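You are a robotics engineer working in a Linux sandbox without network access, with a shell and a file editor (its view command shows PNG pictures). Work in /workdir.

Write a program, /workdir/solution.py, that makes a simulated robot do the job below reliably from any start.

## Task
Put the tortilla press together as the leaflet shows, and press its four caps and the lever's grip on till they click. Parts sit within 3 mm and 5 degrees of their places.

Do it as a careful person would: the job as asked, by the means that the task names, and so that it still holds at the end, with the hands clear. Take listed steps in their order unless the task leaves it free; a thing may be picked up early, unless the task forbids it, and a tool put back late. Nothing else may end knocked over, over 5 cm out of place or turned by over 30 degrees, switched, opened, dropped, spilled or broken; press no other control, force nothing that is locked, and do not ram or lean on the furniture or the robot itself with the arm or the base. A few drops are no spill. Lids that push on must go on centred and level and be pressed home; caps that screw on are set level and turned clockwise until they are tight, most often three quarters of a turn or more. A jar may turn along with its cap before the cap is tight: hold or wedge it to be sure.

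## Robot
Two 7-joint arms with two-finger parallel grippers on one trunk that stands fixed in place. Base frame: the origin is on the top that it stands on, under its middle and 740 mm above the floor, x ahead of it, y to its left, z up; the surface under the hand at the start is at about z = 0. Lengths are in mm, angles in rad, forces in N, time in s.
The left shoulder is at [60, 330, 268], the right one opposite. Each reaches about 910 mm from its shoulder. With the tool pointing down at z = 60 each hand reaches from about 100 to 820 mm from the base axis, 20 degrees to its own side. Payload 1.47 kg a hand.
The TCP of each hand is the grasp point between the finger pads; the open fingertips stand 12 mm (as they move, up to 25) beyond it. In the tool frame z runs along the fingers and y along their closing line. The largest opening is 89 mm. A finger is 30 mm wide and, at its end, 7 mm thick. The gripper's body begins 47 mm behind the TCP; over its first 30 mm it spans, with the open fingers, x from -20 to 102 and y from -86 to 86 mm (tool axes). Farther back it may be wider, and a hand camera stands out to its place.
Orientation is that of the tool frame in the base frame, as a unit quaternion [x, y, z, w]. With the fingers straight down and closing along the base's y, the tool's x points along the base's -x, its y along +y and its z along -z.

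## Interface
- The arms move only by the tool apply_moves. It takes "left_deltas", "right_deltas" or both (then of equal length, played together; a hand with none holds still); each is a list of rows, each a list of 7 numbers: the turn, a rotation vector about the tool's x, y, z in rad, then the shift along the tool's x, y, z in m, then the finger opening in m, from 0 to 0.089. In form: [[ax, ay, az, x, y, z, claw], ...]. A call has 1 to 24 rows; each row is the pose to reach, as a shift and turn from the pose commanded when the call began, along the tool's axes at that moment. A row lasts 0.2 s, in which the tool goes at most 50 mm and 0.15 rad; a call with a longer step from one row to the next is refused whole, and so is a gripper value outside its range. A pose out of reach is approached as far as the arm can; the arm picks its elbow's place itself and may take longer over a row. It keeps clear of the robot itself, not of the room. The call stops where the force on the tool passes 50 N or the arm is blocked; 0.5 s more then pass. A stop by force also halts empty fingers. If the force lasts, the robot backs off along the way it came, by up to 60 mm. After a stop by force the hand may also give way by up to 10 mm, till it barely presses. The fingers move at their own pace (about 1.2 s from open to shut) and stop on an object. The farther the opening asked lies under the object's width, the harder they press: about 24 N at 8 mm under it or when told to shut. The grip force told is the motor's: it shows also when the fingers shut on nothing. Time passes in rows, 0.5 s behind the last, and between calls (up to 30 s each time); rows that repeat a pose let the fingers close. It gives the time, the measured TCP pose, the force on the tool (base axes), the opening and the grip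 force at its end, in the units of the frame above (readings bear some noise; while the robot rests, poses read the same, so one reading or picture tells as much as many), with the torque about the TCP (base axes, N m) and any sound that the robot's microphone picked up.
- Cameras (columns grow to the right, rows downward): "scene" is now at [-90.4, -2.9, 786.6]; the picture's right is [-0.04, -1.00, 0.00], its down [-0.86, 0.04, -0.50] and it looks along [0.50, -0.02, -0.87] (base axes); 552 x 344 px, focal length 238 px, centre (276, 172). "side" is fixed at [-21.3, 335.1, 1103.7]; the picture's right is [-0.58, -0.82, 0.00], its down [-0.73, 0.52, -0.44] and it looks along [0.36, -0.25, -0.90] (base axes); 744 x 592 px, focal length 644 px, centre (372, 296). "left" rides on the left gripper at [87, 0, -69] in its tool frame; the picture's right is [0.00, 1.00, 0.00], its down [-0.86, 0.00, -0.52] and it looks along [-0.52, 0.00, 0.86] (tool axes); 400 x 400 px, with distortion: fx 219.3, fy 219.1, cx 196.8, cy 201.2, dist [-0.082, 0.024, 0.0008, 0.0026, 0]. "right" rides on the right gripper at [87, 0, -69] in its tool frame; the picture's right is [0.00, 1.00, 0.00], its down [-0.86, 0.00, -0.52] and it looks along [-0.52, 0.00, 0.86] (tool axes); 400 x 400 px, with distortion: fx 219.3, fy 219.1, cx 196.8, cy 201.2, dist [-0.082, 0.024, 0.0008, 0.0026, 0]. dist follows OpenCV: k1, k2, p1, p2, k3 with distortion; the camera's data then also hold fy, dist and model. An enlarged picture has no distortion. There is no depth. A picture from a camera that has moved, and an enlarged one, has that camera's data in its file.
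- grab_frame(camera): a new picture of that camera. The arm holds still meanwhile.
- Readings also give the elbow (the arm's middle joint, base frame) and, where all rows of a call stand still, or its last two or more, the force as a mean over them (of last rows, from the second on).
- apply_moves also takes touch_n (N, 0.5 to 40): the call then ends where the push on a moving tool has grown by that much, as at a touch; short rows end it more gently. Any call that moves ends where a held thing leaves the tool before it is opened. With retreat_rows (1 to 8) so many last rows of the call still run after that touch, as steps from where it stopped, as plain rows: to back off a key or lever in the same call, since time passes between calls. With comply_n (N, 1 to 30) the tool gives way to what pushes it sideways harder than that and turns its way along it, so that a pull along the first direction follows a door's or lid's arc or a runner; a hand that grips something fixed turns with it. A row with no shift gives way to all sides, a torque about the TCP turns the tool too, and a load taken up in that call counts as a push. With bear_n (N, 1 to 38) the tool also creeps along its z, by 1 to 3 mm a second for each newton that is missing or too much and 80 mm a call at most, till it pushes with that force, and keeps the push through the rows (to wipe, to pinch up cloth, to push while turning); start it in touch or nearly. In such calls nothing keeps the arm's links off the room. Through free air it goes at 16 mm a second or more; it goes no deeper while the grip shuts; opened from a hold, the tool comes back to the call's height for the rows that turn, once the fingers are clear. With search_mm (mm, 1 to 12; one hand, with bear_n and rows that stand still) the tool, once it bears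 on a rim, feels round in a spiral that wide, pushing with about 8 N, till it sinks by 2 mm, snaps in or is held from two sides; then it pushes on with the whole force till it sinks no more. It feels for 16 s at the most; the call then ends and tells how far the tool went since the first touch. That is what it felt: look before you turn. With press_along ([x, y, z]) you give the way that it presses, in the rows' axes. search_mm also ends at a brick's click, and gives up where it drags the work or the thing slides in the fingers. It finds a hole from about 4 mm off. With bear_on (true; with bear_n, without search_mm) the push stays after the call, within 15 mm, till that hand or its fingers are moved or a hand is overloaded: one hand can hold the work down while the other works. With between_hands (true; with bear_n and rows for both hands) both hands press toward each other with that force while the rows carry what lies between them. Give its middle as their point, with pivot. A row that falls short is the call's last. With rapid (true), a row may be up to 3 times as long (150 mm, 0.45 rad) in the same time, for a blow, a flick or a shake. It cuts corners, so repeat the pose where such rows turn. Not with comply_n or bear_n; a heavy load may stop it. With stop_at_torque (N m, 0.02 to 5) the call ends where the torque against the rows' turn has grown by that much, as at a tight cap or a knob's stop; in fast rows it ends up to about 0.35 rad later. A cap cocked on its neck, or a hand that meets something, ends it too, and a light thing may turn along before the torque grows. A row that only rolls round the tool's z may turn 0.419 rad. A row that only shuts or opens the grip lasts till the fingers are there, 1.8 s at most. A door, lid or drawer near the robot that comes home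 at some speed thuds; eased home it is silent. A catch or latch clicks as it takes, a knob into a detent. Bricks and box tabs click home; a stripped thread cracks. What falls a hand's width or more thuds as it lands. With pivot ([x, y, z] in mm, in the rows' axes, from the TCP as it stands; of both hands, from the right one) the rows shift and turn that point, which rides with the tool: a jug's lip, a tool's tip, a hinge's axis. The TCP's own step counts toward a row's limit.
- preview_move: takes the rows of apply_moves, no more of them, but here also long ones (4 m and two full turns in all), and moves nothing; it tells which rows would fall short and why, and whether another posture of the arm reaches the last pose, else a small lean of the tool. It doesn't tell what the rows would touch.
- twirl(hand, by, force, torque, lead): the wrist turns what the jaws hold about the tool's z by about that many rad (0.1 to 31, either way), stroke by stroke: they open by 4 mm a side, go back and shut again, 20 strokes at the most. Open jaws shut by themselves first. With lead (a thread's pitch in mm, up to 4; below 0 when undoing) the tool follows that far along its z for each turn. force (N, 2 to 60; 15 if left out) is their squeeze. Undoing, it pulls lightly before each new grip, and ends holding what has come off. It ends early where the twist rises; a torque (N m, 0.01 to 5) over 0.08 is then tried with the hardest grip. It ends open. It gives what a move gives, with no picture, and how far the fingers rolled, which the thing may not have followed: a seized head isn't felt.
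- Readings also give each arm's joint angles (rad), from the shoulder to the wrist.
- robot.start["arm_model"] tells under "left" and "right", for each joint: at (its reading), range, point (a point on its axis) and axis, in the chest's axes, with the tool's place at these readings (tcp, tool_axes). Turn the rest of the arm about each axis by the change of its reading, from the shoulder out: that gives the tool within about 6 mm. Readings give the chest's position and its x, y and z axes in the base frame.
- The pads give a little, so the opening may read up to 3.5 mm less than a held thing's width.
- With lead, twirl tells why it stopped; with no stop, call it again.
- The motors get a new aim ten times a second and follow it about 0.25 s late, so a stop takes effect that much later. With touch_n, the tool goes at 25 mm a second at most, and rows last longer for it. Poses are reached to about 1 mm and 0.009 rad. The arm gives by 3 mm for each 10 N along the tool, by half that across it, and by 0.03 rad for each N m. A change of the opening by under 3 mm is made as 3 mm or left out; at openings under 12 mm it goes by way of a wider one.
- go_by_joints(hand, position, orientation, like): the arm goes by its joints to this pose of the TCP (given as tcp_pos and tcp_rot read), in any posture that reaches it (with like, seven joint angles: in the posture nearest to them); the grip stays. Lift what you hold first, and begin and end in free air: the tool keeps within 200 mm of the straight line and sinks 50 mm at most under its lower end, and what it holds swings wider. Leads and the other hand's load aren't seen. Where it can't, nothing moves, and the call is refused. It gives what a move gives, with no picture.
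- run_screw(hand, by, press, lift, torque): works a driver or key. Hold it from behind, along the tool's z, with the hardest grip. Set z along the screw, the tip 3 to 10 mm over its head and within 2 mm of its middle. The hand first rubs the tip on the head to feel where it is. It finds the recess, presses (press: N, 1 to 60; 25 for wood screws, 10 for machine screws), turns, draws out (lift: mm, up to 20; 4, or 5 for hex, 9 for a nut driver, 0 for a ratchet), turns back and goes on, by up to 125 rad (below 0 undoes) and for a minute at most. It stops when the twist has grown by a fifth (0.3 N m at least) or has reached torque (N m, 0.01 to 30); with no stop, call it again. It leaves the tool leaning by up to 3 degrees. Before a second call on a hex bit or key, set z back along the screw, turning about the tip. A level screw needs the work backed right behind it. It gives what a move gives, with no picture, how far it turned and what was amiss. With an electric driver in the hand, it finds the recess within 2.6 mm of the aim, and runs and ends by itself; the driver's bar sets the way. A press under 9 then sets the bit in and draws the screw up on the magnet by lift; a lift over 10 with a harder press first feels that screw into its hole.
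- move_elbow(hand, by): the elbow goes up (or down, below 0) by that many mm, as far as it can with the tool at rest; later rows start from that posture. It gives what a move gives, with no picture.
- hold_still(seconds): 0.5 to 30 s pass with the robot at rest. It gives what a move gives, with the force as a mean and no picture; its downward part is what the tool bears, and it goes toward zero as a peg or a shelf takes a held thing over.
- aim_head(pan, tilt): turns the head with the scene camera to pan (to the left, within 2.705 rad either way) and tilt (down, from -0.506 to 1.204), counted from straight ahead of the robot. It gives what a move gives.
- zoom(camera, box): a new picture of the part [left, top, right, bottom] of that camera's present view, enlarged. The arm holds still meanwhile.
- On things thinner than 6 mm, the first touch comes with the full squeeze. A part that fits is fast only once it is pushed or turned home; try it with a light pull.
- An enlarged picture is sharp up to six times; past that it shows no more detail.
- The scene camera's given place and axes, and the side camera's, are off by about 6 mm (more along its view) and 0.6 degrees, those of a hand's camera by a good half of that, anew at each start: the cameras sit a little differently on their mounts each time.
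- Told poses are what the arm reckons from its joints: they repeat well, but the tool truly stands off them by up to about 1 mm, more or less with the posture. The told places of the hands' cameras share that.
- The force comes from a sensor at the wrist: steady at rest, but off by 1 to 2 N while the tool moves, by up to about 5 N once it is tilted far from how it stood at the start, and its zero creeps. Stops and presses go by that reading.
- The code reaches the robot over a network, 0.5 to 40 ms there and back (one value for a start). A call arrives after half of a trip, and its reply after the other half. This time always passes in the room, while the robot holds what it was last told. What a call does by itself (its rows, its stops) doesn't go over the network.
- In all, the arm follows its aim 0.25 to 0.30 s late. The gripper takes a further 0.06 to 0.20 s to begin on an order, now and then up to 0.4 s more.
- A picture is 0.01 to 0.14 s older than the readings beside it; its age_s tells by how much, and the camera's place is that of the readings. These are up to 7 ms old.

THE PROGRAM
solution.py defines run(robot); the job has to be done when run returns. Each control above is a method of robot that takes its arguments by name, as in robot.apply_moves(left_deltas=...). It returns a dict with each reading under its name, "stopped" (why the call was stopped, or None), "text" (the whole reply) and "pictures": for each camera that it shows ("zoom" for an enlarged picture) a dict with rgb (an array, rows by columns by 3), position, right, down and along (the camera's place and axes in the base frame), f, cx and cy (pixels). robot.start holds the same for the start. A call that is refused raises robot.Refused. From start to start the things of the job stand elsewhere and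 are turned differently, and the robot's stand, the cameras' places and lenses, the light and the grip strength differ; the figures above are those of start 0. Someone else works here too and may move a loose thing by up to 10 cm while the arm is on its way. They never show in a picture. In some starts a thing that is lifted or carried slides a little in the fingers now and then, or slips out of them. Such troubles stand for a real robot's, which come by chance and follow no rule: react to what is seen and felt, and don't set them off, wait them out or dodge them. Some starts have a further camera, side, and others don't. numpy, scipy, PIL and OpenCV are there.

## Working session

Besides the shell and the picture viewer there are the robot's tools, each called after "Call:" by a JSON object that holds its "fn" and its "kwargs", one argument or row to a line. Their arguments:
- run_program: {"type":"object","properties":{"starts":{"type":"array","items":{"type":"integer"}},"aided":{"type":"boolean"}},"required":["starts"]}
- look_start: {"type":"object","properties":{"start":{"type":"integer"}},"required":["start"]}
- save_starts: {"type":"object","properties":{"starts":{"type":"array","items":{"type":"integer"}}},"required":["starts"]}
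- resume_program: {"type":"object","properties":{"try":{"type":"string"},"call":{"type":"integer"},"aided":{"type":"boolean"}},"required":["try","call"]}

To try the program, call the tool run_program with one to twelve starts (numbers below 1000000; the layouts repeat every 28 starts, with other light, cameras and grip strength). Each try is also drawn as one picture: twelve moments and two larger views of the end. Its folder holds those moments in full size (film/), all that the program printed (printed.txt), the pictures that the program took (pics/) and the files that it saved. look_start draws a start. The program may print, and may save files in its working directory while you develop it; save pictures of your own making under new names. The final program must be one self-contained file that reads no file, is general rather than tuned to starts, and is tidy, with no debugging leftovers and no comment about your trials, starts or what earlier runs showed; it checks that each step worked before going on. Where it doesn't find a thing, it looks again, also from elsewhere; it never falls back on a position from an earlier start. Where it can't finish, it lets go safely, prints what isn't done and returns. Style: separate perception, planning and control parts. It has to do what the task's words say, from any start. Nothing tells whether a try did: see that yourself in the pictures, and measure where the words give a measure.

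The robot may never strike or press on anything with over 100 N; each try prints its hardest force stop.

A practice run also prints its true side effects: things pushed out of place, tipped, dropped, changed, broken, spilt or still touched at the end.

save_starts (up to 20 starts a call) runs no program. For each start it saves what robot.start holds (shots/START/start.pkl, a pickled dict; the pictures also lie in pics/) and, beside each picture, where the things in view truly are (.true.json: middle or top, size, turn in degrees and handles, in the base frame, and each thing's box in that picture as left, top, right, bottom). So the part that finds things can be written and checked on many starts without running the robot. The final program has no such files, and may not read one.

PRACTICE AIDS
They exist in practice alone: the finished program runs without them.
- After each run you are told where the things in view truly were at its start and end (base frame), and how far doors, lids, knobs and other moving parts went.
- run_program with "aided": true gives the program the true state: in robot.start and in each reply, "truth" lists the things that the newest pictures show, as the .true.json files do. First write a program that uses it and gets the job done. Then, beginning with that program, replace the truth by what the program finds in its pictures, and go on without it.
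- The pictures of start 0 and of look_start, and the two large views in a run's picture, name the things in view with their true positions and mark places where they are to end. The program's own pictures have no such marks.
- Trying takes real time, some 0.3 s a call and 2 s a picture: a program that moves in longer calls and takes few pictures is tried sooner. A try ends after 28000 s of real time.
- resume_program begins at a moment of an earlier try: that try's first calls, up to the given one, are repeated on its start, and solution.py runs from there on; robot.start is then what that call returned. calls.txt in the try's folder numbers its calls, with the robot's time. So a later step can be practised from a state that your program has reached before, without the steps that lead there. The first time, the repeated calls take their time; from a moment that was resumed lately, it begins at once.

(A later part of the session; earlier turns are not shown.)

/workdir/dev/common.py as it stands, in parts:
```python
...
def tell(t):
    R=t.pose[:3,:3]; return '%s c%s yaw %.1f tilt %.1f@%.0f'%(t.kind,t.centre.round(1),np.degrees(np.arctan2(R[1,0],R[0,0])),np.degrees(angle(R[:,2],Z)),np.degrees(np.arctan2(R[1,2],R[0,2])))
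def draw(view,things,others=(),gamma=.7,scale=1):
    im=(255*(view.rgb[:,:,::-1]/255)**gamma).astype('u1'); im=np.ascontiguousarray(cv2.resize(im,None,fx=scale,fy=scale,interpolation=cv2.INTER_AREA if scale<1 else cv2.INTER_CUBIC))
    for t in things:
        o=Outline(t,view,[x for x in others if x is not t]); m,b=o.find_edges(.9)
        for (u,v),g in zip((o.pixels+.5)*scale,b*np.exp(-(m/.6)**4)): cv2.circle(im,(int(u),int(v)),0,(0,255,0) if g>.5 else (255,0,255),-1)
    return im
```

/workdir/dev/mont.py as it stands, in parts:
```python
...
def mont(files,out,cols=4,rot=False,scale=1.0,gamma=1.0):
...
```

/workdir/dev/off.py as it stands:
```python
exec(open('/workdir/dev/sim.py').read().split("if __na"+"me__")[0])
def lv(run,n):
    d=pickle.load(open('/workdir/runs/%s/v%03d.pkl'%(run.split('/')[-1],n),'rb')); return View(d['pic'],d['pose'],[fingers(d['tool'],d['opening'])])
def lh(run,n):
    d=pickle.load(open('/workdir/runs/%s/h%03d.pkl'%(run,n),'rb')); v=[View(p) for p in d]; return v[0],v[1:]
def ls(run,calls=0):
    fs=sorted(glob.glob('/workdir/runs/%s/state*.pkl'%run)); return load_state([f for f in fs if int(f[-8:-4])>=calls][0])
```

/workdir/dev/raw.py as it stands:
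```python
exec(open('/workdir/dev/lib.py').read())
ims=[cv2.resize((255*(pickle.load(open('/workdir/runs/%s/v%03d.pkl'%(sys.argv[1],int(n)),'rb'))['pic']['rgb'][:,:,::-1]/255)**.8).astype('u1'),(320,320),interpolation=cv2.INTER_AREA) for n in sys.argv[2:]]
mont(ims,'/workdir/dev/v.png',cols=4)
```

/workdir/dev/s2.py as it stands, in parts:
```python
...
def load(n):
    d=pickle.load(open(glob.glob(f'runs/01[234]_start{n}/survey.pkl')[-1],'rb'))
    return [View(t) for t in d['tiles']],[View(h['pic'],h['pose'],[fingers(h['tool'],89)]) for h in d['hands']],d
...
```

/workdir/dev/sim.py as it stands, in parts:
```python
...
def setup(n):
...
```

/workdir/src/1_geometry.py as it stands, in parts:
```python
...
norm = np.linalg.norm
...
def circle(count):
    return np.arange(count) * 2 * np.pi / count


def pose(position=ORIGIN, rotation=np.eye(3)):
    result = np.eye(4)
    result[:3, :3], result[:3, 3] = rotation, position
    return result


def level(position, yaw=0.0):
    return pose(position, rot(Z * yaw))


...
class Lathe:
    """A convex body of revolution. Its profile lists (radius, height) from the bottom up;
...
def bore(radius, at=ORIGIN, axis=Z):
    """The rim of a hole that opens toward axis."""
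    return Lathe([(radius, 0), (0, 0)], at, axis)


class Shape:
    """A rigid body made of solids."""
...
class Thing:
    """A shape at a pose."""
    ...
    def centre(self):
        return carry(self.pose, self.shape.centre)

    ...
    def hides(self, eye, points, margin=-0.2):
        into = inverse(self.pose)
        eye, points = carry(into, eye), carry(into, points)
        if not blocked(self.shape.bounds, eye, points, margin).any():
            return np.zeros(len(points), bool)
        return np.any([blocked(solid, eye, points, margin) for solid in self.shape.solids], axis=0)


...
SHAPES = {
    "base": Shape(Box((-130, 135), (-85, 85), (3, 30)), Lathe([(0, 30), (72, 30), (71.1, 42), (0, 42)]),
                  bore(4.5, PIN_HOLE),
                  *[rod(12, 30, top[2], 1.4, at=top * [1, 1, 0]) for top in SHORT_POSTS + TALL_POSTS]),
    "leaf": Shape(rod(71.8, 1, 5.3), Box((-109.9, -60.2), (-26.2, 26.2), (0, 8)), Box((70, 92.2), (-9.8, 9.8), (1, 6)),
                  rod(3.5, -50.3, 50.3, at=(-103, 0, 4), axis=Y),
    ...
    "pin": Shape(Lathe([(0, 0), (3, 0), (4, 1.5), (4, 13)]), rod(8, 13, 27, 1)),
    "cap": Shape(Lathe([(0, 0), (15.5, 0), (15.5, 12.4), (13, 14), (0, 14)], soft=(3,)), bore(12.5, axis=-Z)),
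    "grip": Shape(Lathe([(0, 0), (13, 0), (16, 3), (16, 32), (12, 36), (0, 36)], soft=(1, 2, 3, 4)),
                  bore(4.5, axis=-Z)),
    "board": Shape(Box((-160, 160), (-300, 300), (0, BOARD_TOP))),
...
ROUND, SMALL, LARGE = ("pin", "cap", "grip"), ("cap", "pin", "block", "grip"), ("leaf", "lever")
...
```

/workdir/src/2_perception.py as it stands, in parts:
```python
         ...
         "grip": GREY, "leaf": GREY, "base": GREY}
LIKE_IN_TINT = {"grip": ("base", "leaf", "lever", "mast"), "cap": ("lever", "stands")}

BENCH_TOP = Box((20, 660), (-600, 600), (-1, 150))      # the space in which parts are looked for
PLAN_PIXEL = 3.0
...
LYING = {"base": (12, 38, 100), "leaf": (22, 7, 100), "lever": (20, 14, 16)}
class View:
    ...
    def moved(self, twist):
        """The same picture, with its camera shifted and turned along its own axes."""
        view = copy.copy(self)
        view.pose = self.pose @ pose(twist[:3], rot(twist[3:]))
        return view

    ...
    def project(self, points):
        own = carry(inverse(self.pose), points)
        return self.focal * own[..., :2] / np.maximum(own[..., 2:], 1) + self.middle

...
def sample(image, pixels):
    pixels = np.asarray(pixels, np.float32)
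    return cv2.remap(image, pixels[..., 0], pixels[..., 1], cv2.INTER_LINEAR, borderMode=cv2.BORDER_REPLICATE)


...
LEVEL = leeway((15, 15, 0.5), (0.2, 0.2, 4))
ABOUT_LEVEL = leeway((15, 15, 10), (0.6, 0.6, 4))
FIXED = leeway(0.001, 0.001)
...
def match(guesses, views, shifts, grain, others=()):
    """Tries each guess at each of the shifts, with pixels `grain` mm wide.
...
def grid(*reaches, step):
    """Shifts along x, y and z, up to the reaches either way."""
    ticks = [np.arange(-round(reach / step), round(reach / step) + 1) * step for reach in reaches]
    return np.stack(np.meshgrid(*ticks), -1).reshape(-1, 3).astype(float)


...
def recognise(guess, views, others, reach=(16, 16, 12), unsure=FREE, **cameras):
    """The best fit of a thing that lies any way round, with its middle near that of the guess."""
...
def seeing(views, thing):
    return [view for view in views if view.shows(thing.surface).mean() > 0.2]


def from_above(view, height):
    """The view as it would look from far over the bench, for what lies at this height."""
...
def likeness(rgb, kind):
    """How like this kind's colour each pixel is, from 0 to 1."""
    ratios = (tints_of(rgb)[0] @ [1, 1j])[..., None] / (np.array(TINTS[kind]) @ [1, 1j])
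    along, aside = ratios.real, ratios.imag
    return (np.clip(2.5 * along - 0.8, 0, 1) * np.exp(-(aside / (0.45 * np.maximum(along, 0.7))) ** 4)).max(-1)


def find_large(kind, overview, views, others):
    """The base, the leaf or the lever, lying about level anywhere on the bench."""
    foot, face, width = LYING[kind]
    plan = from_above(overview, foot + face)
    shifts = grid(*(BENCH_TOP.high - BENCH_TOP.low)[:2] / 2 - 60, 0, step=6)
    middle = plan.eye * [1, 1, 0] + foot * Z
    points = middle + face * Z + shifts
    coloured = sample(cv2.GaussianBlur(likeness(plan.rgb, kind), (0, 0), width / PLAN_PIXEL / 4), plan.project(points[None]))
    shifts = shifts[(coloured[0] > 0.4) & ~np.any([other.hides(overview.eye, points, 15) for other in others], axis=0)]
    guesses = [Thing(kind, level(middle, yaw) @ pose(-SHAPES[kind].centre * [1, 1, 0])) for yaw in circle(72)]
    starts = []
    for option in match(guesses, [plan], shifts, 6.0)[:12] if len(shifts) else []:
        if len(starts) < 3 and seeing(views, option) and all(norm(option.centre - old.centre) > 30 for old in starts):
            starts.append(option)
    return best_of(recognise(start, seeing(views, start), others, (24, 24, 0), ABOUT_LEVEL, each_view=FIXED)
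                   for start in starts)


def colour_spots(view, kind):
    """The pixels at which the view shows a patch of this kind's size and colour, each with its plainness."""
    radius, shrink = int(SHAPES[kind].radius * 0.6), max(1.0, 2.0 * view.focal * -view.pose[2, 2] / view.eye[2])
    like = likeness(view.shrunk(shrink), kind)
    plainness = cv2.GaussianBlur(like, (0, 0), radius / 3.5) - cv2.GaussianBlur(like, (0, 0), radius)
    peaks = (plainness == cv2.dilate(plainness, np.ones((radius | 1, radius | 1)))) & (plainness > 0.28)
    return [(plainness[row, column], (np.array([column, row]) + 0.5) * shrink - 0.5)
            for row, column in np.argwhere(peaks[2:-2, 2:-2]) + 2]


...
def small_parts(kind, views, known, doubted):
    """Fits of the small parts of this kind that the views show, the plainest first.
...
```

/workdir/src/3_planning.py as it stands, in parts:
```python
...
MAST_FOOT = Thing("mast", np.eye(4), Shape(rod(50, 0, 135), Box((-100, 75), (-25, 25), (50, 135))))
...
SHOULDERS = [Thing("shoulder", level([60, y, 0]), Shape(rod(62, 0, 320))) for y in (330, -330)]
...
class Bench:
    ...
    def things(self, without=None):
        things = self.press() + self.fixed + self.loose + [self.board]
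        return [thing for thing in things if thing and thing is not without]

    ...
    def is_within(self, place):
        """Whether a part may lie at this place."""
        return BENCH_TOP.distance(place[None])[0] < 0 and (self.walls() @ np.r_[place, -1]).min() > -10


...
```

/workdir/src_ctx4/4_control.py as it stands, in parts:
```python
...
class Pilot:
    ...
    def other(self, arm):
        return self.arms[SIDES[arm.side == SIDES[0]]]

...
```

```bash
cd /workdir
python - <<'EOF'
p='/workdir/src/1_geometry.py'; s=open(p).read()
s=s.replace("bore(12.5, axis=-Z)","bore(13.35, axis=-Z)")
s=s.replace('''    "grip": Shape(Lathe([(0, 0), (13, 0), (16, 3), (16, 32), (12, 36), (0, 36)], soft=(1, 2, 3, 4)),
                  bore(4.5, axis=-Z)),''','''    "grip": Shape(Lathe([(0, 0), (13.7, 0), (16, 3), (16, 30), (14.1, 34), (11, 36), (0, 36)], soft=(2, 3, 4, 5)),
                  bore(5.1, axis=-Z)),''')
open(p,'w').write(s)

p='/workdir/src/2_perception.py'; s=open(p).read()
old=s[s.index('def find_large('):s.index('def colour_spots(')]
new='''def large_parts(kind, overview, views, others):
    """Fits of the base, the leaf or the lever, lying about level anywhere on the bench; the best first.
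    It is sought where its colour shows and, as metal may mirror any colour, also without regard to that."""
    foot, face, width = LYING[kind]
    plan = from_above(overview, foot + face)
    shifts = grid(*(BENCH_TOP.high - BENCH_TOP.low)[:2] / 2 - 60, 0, step=6)
    middle = plan.eye * [1, 1, 0] + foot * Z
    points = middle + face * Z + shifts
    colour = cv2.GaussianBlur(likeness(plan.rgb, kind), (0, 0), width / PLAN_PIXEL / 4)
    free = ~np.any([other.hides(overview.eye, points, 15) for other in others], axis=0)
    guesses = [Thing(kind, level(middle, yaw) @ pose(-SHAPES[kind].centre * [1, 1, 0])) for yaw in circle(72)]
    starts = []
    for tried in filter(np.any, (free & (sample(colour, plan.project(points[None]))[0] > 0.4), free)):
        most = len(starts) + 2
        for option in match(guesses, [plan], shifts[tried], 6.0)[:12]:
            if len(starts) < most and seeing(views, option) and all(
                    norm(option.centre - old.centre) > 30 for old in starts):
                starts.append(option)
    unsure = ABOUT_LEVEL if kind == "base" else LEVEL
    fits = [recognise(start, seeing(views, start), others, (24, 24, 0), unsure, each_view=FIXED) for start in starts]
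    return sorted((found for found in fits if found.share > 0.2), key=lambda found: -found.score)


'''
s=s.replace(old,new)
s=s.replace('''LIKE_IN_TINT = {"grip": ("base", "leaf", "lever", "mast"), "cap": ("lever", "stands")}''','''LIKE_IN_TINT = {"grip": ("base", "leaf", "lever", "mast", "shoulder"), "cap": ("lever", "stands")}''')
open(p,'w').write(s)
EOF
cat > dev/s7.py <<'EOF'
# head survey test on all saved head pictures of dev runs: large and small parts against the truth table
exec(open("/workdir/dev/off.py").read())
cv2.setNumThreads(1)
for run in sys.argv[2:]:
    n=int(run.split('start')[1]); truth=setup(n%28).bench; job=ls(run); b=job.bench
    ov,views=lh(run,2); c=pickle.load(open(sorted(glob.glob('/workdir/runs/%s/state*.pkl'%run))[0],'rb'))['head']
    ov,views=ov.moved(c),[v.moved(c) for v in views]
    b.loose=[]; b.fitted={}; out=[]; t0=time.time()
    err=lambda f:min(norm((f.thing.centre-t.centre)) for t in truth.loose if t.kind==f.thing.kind)
    for k in LARGE:
        if 'L' in sys.argv[1]:
            fs=large_parts(k,ov,views,b.things()[:-1]); out.append(k+' '+' '.join('%.0fmm/%.2f'%(err(f),f.share) for f in fs))
    b.loose=[t for t in truth.loose if t.kind in LARGE]
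    for k in SMALL:
        if 'S' in sys.argv[1]:
            o=[]
            for f in itertools.islice(small_parts(k,views,lambda:b.things()+[MAST_FOOT,*SHOULDERS],lambda p:not b.is_within(p)),6 if k=='cap' else 3):
                o.append(('%.2f' if err(f)<25 else '(%.2f@%%d,%%d)'%f.share)%(f.share if err(f)<25 else tuple(f.thing.centre[:2]))); b.loose.append(f.thing)
            out.append(k+' '+' '.join(o))
    print(run[4:],' | '.join(out),'%.0fs'%(time.time()-t0),flush=True)
EOF
export OMP_NUM_THREADS=1 OPENBLAS_NUM_THREADS=1
(timeout 560 python dev/s7.py LS 022_start73 022_start68 022_start70 022_start75 014_start8 > /tmp/a.txt 2>&1 &  timeout 560 python dev/s7.py LS 022_start78 022_start65 021_start0 021_start1 020_start2 020_start6 > /tmp/b.txt 2>&1; wait); cat /tmp/a.txt /tmp/b.txt
```

```text
start73 leaf  | lever 1mm/0.41 613mm/0.27 429mm/0.32 | cap 0.72 0.76 0.82 | pin 0.55 | block 0.85 | grip 0.60 (0.36@142,322) (0.33@156,-332) 10s
start68 leaf 2mm/0.49 | lever 408mm/0.27 365mm/0.26 1mm/0.29 | cap 0.60 0.83 0.82 0.81 | pin 0.38 | block 0.82 | grip 0.68 (0.30@172,310) (0.40@152,-324) 14s
start70 leaf 2mm/0.50 | lever 1mm/0.36 431mm/0.28 | cap 0.78 0.72 0.82 0.63 | pin 0.66 | block 0.87 | grip 0.66 (0.40@157,324) (0.38@155,-328) 13s
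start75 leaf 1mm/0.46 | lever 1mm/0.37 441mm/0.26 | cap 0.73 0.78 0.72 0.85 | pin 0.60 | block 0.78 | grip (0.51@472,-323) (0.39@163,-331) 14s
start8 leaf 2mm/0.47 | lever 2mm/0.41 452mm/0.37 505mm/0.34 66mm/0.26 | cap 0.87 0.69 0.71 0.80 | pin 0.66 | block 0.82 | grip 0.78 (0.32@170,299) (0.38@157,-326) 14s
start78 leaf 2mm/0.48 | lever 571mm/0.24 1mm/0.29 56mm/0.26 | cap 0.88 0.87 0.79 0.81 | pin 0.62 | block 0.80 | grip 0.49 (0.32@150,325) (0.37@167,-329) 12s
start65 leaf 2mm/0.51 | lever 2mm/0.78 493mm/0.39 415mm/0.30 | cap 0.81 0.79 0.63 0.82 | pin 0.69 | block 0.87 | grip 0.73 (0.40@205,-317) (0.52@175,308) 15s
start0 leaf 1mm/0.48 | lever 1mm/0.41 552mm/0.36 497mm/0.37 61mm/0.26 | cap 0.65 0.88 0.82 0.73 (0.59@522,26) (0.36@557,-127) | pin  | block 0.74 | grip 0.52 (0.25@190,353) (0.41@152,-324) 16s
start1 leaf 1mm/0.50 | lever 1mm/0.39 570mm/0.35 430mm/0.28 | cap 0.78 0.69 0.72 0.49 | pin 0.57 | block 0.79 | grip 0.93 (0.44@149,324) (0.35@150,-331) 13s
start2 leaf 2mm/0.47 2mm/0.44 | lever 1mm/0.58 585mm/0.24 | cap 0.82 0.77 0.73 0.81 | pin 0.42 | block 0.86 | grip 0.78 (0.29@180,349) (0.34@155,-330) 13s
start6 leaf 1mm/0.51 | lever 1mm/0.69 518mm/0.21 | cap 0.82 0.76 0.83 0.85 | pin 0.40 | block 0.83 | grip 0.59 (0.42@152,324) (0.40@164,-330) 14s
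```

```bash
cd /workdir && cat > dev/e2.py <<'EOF'
exec(open("/workdir/dev/off.py").read())
run='022_start73'; job=ls(run); b=job.bench; ov,views=lh(run,2); c=pickle.load(open(sorted(glob.glob('/workdir/runs/%s/state*.pkl'%run))[0],'rb'))['head']
ov,views=ov.moved(c),[v.moved(c) for v in views]
print([tell(t) for t in b.fixed], [t.pose[:3,3] for t in b.fixed])
p=np.array([[332,327,29.]]); print([(t.kind,t.hides(ov.eye,p,15)) for t in b.things()])
mont([draw(ov,[b.fixed[1],b.board],scale=2)[:400,100:700]],'/workdir/dev/v.png',cols=1)
EOF
python dev/e2.py; grep -h furniture runs/02[12]*/log.txt | awk 'NR%2==0' | cut -c 85-170; grep leaflet dev/tab.txt | cut -c18-90 | sort | uniq -c | sort -rn | head -30
```

```text
['stands c[ 288.5 -145.    19.4] yaw -0.0 tilt 0.1@42', 'leaflet c[555.8 383.4 130.5] yaw 1.8 tilt 29.5@-0'] [array([301.87, 100.99,  -1.01]), array([479.94, 383.87,  -2.4 ])]
[('base', array([False])), ('stands', array([False])), ('leaflet', array([False])), ('leaf', array([False])), ('lever', array([False])), ('cap', array([False])), ('cap', array([False])), ('cap', array([False])), ('block', array([False])), ('grip', array([False])), ('cap', array([False])), ('pin', array([False])), ('board', array([False]))]
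9] [leaflet c[615.7 342.1 130.5] yaw -0.8 tilt 30.1@-1 sh 0.54 sc 305]
564] [leaflet c[604.  382.8 131.6] yaw 1.5 tilt 29.6@-0 sh 0.57 sc 378]
361] [leaflet c[612.9 235.9 132. ] yaw 0.6 tilt 30.4@-3 sh 0.37 sc -64]
93] [leaflet c[617.7 310.5 131. ] yaw 1.3 tilt 29.9@-1 sh 0.36 sc -84]
7] [leaflet c[605.2 383.6 132.1] yaw 2.0 tilt 29.9@-0 sh 0.54 sc 302]
68] [leaflet c[555.8 383.4 130.5] yaw 1.8 tilt 29.5@-0 sh 0.60 sc 432]
69] [leaflet c[602.2 283.  133.9] yaw 2.8 tilt 30.0@-1 sh 0.47 sc 151]
] [leaflet c[554.5 383.8 132.5] yaw 2.0 tilt 29.9@-0 sh 0.55 sc 325]
      4  [622.0, 282.0, 133.0] [420.0, 193.0, 265.0] -90.0 0 [0.0, 265.0] 
      2  [622.0, 382.0, 133.0] [420.0, 193.0, 265.0] -90.0 0 [0.0, 265.0] 
      2  [622.0, 332.0, 133.0] [420.0, 193.0, 265.0] -90.0 0 [0.0, 265.0] 
      2  [572.0, 382.0, 133.0] [420.0, 193.0, 265.0] -90.0 0 [0.0, 265.0] 
      1  [633.0, 335.0, 133.0] [420.0, 193.0, 265.0] -89.0 0 [0.0, 265.0] 
      1  [633.0, 302.0, 133.0] [420.0, 193.0, 265.0] -90.0 0 [0.0, 265.0] 
      1  [632.0, 311.0, 133.0] [420.0, 193.0, 265.0] -90.0 0 [0.0, 265.0] 
      1  [632.0, 276.0, 133.0] [420.0, 193.0, 265.0] -90.0 0 [0.0, 265.0] 
      1  [631.0, 396.0, 133.0] [420.0, 193.0, 265.0] -91.0 0 [0.0, 265.0] 
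      1  [631.0, 336.0, 133.0] [420.0, 193.0, 265.0] -90.0 0 [0.0, 265.0] 
      1  [630.0, 285.0, 133.0] [420.0, 193.0, 265.0] -88.0 0 [0.0, 265.0] 
      1  [629.0, 386.0, 133.0] [420.0, 193.0, 265.0] -91.0 0 [0.0, 265.0] 
      1  [629.0, 237.0, 133.0] [420.0, 193.0, 265.0] -92.0 0 [0.0, 265.0] 
      1  [628.0, 332.0, 133.0] [420.0, 193.0, 265.0] -91.0 0 [0.0, 265.0] 
      1  [627.0, 384.0, 133.0] [420.0, 193.0, 265.0] -91.0 0 [0.0, 265.0] 
      1  [627.0, 186.0, 133.0] [420.0, 193.0, 265.0] -89.0 0 [0.0, 265.0] 
      1  [625.0, 298.0, 133.0] [420.0, 193.0, 265.0] -90.0 0 [0.0, 265.0] 
      1  [622.0, 232.0, 133.0] [420.0, 193.0, 265.0] -90.0 0 [0.0, 265.0] 
      1  [622.0, 182.0, 133.0] [420.0, 193.0, 265.0] -90.0 0 [0.0, 265.0] 
      1  [572.0, 332.0, 133.0] [420.0, 193.0, 265.0] -90.0 0 [0.0, 265.0] 
      1  [572.0, 232.0, 133.0] [420.0, 193.0, 265.0] -90.0 0 [0.0, 265.0] 
```

View /workdir/dev/v.png

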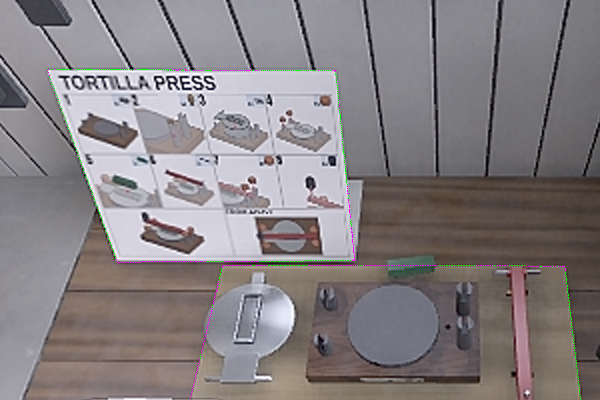

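```bash
cd /workdir && wc -l src/*.py
```

```text
   324 src/1_geometry.py
   398 src/2_perception.py
   517 src/3_planning.py
   210 src/4_control.py
   196 src/5_scout.py
   374 src/6_job.py
  2019 total
```

```bash
cd /workdir && cat src/1_geometry.py
```

```text
"""Puts the tortilla press together as its leaflet shows.

Sections: geometry, perception, planning, control and the job itself.
Lengths are in mm, angles in rad, forces in N; poses are 4 x 4 matrices in the base frame.
"""
import collections
import contextlib
import copy
import functools
import itertools
import types

import cv2
import numpy as np
from scipy.linalg import block_diag
from scipy.spatial.transform import Rotation

# ======================================================================================
# Geometry: poses, solids and the shapes of the parts
# ======================================================================================

X, Y, Z = np.eye(3)
ORIGIN = np.zeros(3)
rad = np.radians
norm = np.linalg.norm


def rot(vector):
    return cv2.Rodrigues(np.asarray(vector, float))[0]


def rotvec(matrix):
    return Rotation.from_matrix(matrix).as_rotvec()


def unit(vector):
    return vector / norm(vector, axis=-1, keepdims=True)


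def angle(a, b):
    return float(np.arccos(np.clip(unit(a) @ unit(b), -1, 1)))


def heading(yaw):
    return np.array([np.cos(yaw), np.sin(yaw), 0.0])


def circle(count):
    return np.arange(count) * 2 * np.pi / count


def pose(position=ORIGIN, rotation=np.eye(3)):
    result = np.eye(4)
    result[:3, :3], result[:3, 3] = rotation, position
    return result


def level(position, yaw=0.0):
    return pose(position, rot(Z * yaw))


def inverse(frame):
    return pose(-frame[:3, :3].T @ frame[:3, 3], frame[:3, :3].T)


def carry(frame, points):
    """Points given in the frame, told in the frame's parent."""
    return np.asarray(points) @ frame[:3, :3].T + frame[:3, 3]


def shifted(frame, shift):
    return pose(frame[:3, 3] + shift, frame[:3, :3])


def turned(frame, turn, pivot):
    rotation = rot(turn)
    return pose(pivot + rotation @ (frame[:3, 3] - pivot), rotation @ frame[:3, :3])


def between(start, end, share):
    turn = rotvec(end[:3, :3] @ start[:3, :3].T)
    return pose(start[:3, 3] + share * (end[:3, 3] - start[:3, 3]), rot(share * turn) @ start[:3, :3])


def swing(a, b):
    """The shortest turn that takes direction a to direction b."""
    axis = np.cross(a, b)
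    if norm(axis) < 1e-9:
        axis = np.cross(a, X if abs(a[0]) < 0.9 else Y)
    return unit(axis) * angle(a, b)


def pointing_down(yaw=0.0, pitch=0.0):
    """A tool orientation; its camera looks toward yaw, and pitch leans the tool that way."""
    return rot(Z * yaw) @ rot(Y * pitch) @ np.diag([-1.0, 1.0, -1.0])


def spread(low, high, step):
    count = max(1, int(round((high - low) / step)))
    return low + (np.arange(count) + 0.5) * (high - low) / count


def slab_span(low, high, start, rays):
    rays = np.where(np.abs(rays) < 1e-9, 1e-9, rays)
    a, b = (low - start) / rays, (high - start) / rays
    return np.minimum(a, b), np.maximum(a, b)


def signed_distance(excess):
    return norm(np.maximum(excess, 0), axis=1) + np.minimum(excess.max(1), 0)


class Box:
    """A cuboid, given by its ranges along x, y and z."""

    def __init__(self, *ranges):
        self.low, self.high = np.sort(np.array(ranges, float), axis=1).T

    def distance(self, points):
        return signed_distance(np.maximum(self.low - points, points - self.high))

    def span(self, eye, rays, margin):
        """Where rays from the eye enter and leave the solid, in units of their length."""
        enter, leave = slab_span(self.low - margin, self.high + margin, eye, rays)
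        return enter.max(1), leave.min(1)

    def surface(self, step):
        ticks = [np.linspace(a, b, 1 + int(np.ceil((b - a) / step))) for a, b in zip(self.low, self.high)]
        points = np.array(list(itertools.product(*ticks)))
        return points[self.distance(points) > -1e-6]

    def edges(self, eye, step):
        """Points on the edges that face the eye, and the edges' directions there."""
        sides = np.array([self.low, self.high])
        facing = np.array([eye < self.low, eye > self.high])
        for along, a, b in itertools.product(range(3), (0, 1), (0, 1)):
            i, j = (along + 1) % 3, (along + 2) % 3
            if facing[a, i] or facing[b, j]:
                ticks = spread(self.low[along], self.high[along], step)
                points = np.empty((len(ticks), 3))
                points[:, along], points[:, i], points[:, j] = ticks, sides[a, i], sides[b, j]
                yield points, np.broadcast_to(np.eye(3)[along], points.shape)


class Lathe:
    """A convex body of revolution. Its profile lists (radius, height) from the bottom up;
    the rings named in soft are rounded and show only in outline."""

    def __init__(self, profile, at=ORIGIN, axis=Z, soft=()):
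        self.radii, self.heights = np.array(profile, float).T
        self.radius, self.soft = self.radii.max(), soft
        self.frame = pose(at, rot(swing(Z, axis)))
        self.into = inverse(self.frame)
        corners = carry(self.frame, [[-self.radius, -self.radius, self.heights[0]],
                                     [self.radius, self.radius, self.heights[-1]]])
        self.low, self.high = corners.min(0), corners.max(0)

    def distance(self, points):
        x, y, z = carry(self.into, points).T
        along = np.maximum(self.heights[0] - z, z - self.heights[-1])
        return signed_distance(np.c_[np.hypot(x, y) - self.radius, along])

    def span(self, eye, rays, margin):
        eye, rays = carry(self.into, eye), rays @ self.frame[:3, :3]
        if self.heights[-1] - self.heights[0] < 1e-6:
            return np.ones(len(rays)), np.zeros(len(rays))
        a, b = (rays[:, :2] ** 2).sum(1) + 1e-12, rays[:, :2] @ eye[:2]
        square = b * b - a * (eye[:2] @ eye[:2] - (self.radius + margin) ** 2)
        root = np.sqrt(np.maximum(square, 0))
        enter, leave = slab_span(self.heights[0] - margin, self.heights[-1] + margin, eye[2], rays[:, 2])
        return np.maximum(enter, (-b - root) / a), np.where(square > 0, np.minimum(leave, (root - b) / a), -1)

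    def surface(self, step):
        low, high = self.heights[0], self.heights[-1]
        turns = circle(max(12, int(2 * np.pi * self.radius / step)))
        return carry(self.frame, [heading(turn) * self.radius + Z * height for turn in turns
                                  for height in np.linspace(low, high, 1 + int(np.ceil((high - low) / step)))])

    def edges(self, eye, step):
        for points, directions in self.own_edges(carry(self.into, eye), step):
            yield carry(self.frame, points), directions @ self.frame[:3, :3].T

    def own_edges(self, eye, step):
        radii, heights = self.radii, self.heights
        wider, higher = np.diff(radii), np.diff(heights)
        limit = higher * radii[:-1] + wider * (eye[2] - heights[:-1])
        turns = circle(max(12, int(2 * np.pi * self.radius / step)))
        outward = np.c_[np.cos(turns), np.sin(turns), 0 * turns]
        facing = np.pad(higher[:, None] * (outward @ eye) > limit[:, None], ((1, 1), (0, 0)))
        for ring in np.flatnonzero(radii):
            below, above = facing[ring], facing[ring + 1]
            seen = outward[below != above if ring in self.soft else below | above]
            yield seen * radii[ring] + Z * heights[ring], np.c_[-seen[:, 1], seen[:, 0], seen[:, 2]]
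        for band in np.flatnonzero(higher > 2):
            cosine = limit[band] / (higher[band] * np.hypot(*eye[:2]) + 1e-9)
            for side in (-1, 1) if abs(cosine) < 1 else ():
                out = heading(np.arctan2(eye[1], eye[0]) + side * np.arccos(cosine))
                line = out * wider[band] + Z * higher[band]
                points = out * radii[band] + Z * heights[band] + spread(0, 1, step / norm(line))[:, None] * line
                yield points, np.broadcast_to(unit(line), points.shape)


def rod(radius, low, high, chamfer=0.0, **placing):
    top = [(radius, high - chamfer), (radius - chamfer, high)] if chamfer else [(radius, high)]
    return Lathe([(0, low), (radius, low), *top, (0, high)], soft=(2,) if chamfer else (), **placing)


def bore(radius, at=ORIGIN, axis=Z):
    """The rim of a hole that opens toward axis."""
    return Lathe([(radius, 0), (0, 0)], at, axis)


class Shape:
    """A rigid body made of solids."""

    def __init__(self, *solids):
        self.solids = solids
        self.low = np.min([solid.low for solid in solids], axis=0)
        self.high = np.max([solid.high for solid in solids], axis=0)
        self.bounds = Box(*zip(self.low, self.high))
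        self.centre, self.radius = (self.low + self.high) / 2, norm(self.high - self.low) / 2

    def surface(self):
        return np.vstack([solid.surface(max(4.0, self.radius / 12)) for solid in self.solids])


def blocked(solid, eye, points, margin):
    enter, leave = solid.span(eye, points - eye, margin)
    return (enter < leave) & (enter < 1) & (leave > 0)


class Thing:
    """A shape at a pose."""

    def __init__(self, kind, frame, shape=None):
        self.kind, self.pose, self.shape = kind, frame, shape or SHAPES[kind]

    def at(self, frame):
        return Thing(self.kind, frame, self.shape)

    @property
    def centre(self):
        return carry(self.pose, self.shape.centre)

    @property
    def axis(self):
        return self.pose[:3, 2]

    @property
    def surface(self):
        return carry(self.pose, self.shape.surface)

    def distance(self, points, within=40.0):
        """Signed distances of the points; those over `within` may come out too small."""
        own = carry(inverse(self.pose), points)
        result = self.shape.bounds.distance(own)
        near = result < within
        if near.any():
            result[near] = np.min([solid.distance(own[near]) for solid in self.shape.solids], axis=0)
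        return result

    def hides(self, eye, points, margin=-0.2):
        into = inverse(self.pose)
        eye, points = carry(into, eye), carry(into, points)
        if not blocked(self.shape.bounds, eye, points, margin).any():
            return np.zeros(len(points), bool)
        return np.any([blocked(solid, eye, points, margin) for solid in self.shape.solids], axis=0)


# Places on the base, whose origin lies under the middle of its plate, x toward the tall posts.
SHORT_POSTS = [np.array([-103.0, y, 66.0]) for y in (40, -40)]
TALL_POSTS = [np.array([110.0, y, 98.0]) for y in (30, -30)]
PIN_HOLE = np.array([85.0, 0.0, 30.0])
LEVER_PEG = np.array([-230.0, 0.0, 14.0])
BOARD_TOP = 12.0

SHAPES = {
    "base": Shape(Box((-130, 135), (-85, 85), (3, 30)), Lathe([(0, 30), (72, 30), (71.1, 42), (0, 42)]),
                  bore(4.5, PIN_HOLE),
                  *[rod(12, 30, top[2], 1.4, at=top * [1, 1, 0]) for top in SHORT_POSTS + TALL_POSTS]),
    "leaf": Shape(rod(71.8, 1, 5.3), Box((-109.9, -60.2), (-26.2, 26.2), (0, 8)), Box((70, 92.2), (-9.8, 9.8), (1, 6)),
                  rod(3.5, -50.3, 50.3, at=(-103, 0, 4), axis=Y),
                  *[Box((-44.5, 44.5), (12.3 * side, 15.6 * side), (5.3, 17.6)) for side in (-1, 1)],
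                  *[Box((41.3 * side, 44.5 * side), (-12.3, 12.3), (5.3, 17.6)) for side in (-1, 1)]),
    "lever": Shape(Box((-244.7, 8.8), (-10.65, 10.65), (0.7, 13)), Box((-6.7, 6.7), (-16.1, 16.1), (0.7, 13)),
                   rod(3.5, -41, 41, at=(0, 0, 7), axis=Y), rod(3.9, 13, 31.5, 1, at=LEVER_PEG * [1, 1, 0])),
    "block": Shape(Box((-39.8, 39.8), (-10.8, 10.8), (-10.8, 10.8))),
    "pin": Shape(Lathe([(0, 0), (3, 0), (4, 1.5), (4, 13)]), rod(8, 13, 27, 1)),
    "cap": Shape(Lathe([(0, 0), (15.5, 0), (15.5, 12.4), (13, 14), (0, 14)], soft=(3,)), bore(13.35, axis=-Z)),
    "grip": Shape(Lathe([(0, 0), (13.7, 0), (16, 3), (16, 30), (14.1, 34), (11, 36), (0, 36)], soft=(2, 3, 4, 5)),
                  bore(5.1, axis=-Z)),
    "board": Shape(Box((-160, 160), (-300, 300), (0, BOARD_TOP))),
    "stands": Shape(Box((-130, -100), (-298, -268), (BOARD_TOP, 28)),
                    *[Box((x - 3.5, x + 3.5), (-230, -194), (BOARD_TOP, 20)) for x in (-50, 100)]),
    "leaflet": Shape(Box((0, 1), (-210, 210), (0, 306))),
    "hand": Shape(Box((-27, 27), (-52, 52), (-90, -49)), Box((-37, 37), (-52, 52), (-150, -90)),
                  Box((78, 112), (-13, 13), (-101, -67)), Box((37, 85), (-6, 6), (-130, -90)),
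                  Box((-57, -32), (-15, 15), (-124, -84))),
}
LEAFLET_LEAN = rad(30)
ROUND, SMALL, LARGE = ("pin", "cap", "grip"), ("cap", "pin", "block", "grip"), ("leaf", "lever")


def fingertip(opening):
    """How far the fingertips stand beyond the TCP."""
    return float(np.interp(opening, (0, 20, 40, 60, 89), (25, 25, 23.5, 20.5, 12)))


@functools.lru_cache(maxsize=None)
def finger_shape(opening):
    """The fingers and their links in the tool frame, for a whole number of mm of opening."""
    tip, inner = fingertip(opening), opening / 2
    elbow = np.interp(opening, (0, 20, 40, 60, 89), (52, 62, 71, 78, 87))
    return Shape(*[solid for side in (-1, 1) for solid in (
        Box((-15, 15), side * (inner + np.array([0, 7])), (tip - 40, tip)),
        Box((-8.5, 8.5), side * (inner + np.array([7, 14])), (tip - 45, tip - 9)),
        Box((-14, 14), side * np.array([min(inner, 22) + 4, inner + 18]), (-60, tip - 42)),
        Box((-7, 7), side * np.array([inner + 18, inner + 34]), (-70, tip - 52)),
        Box((-7, 7), side * np.array([inner + 30, elbow]), (-90, tip - 63)))])


def fingers(tool, opening):
    return Thing("fingers", tool, finger_shape(int(round(opening))))
```

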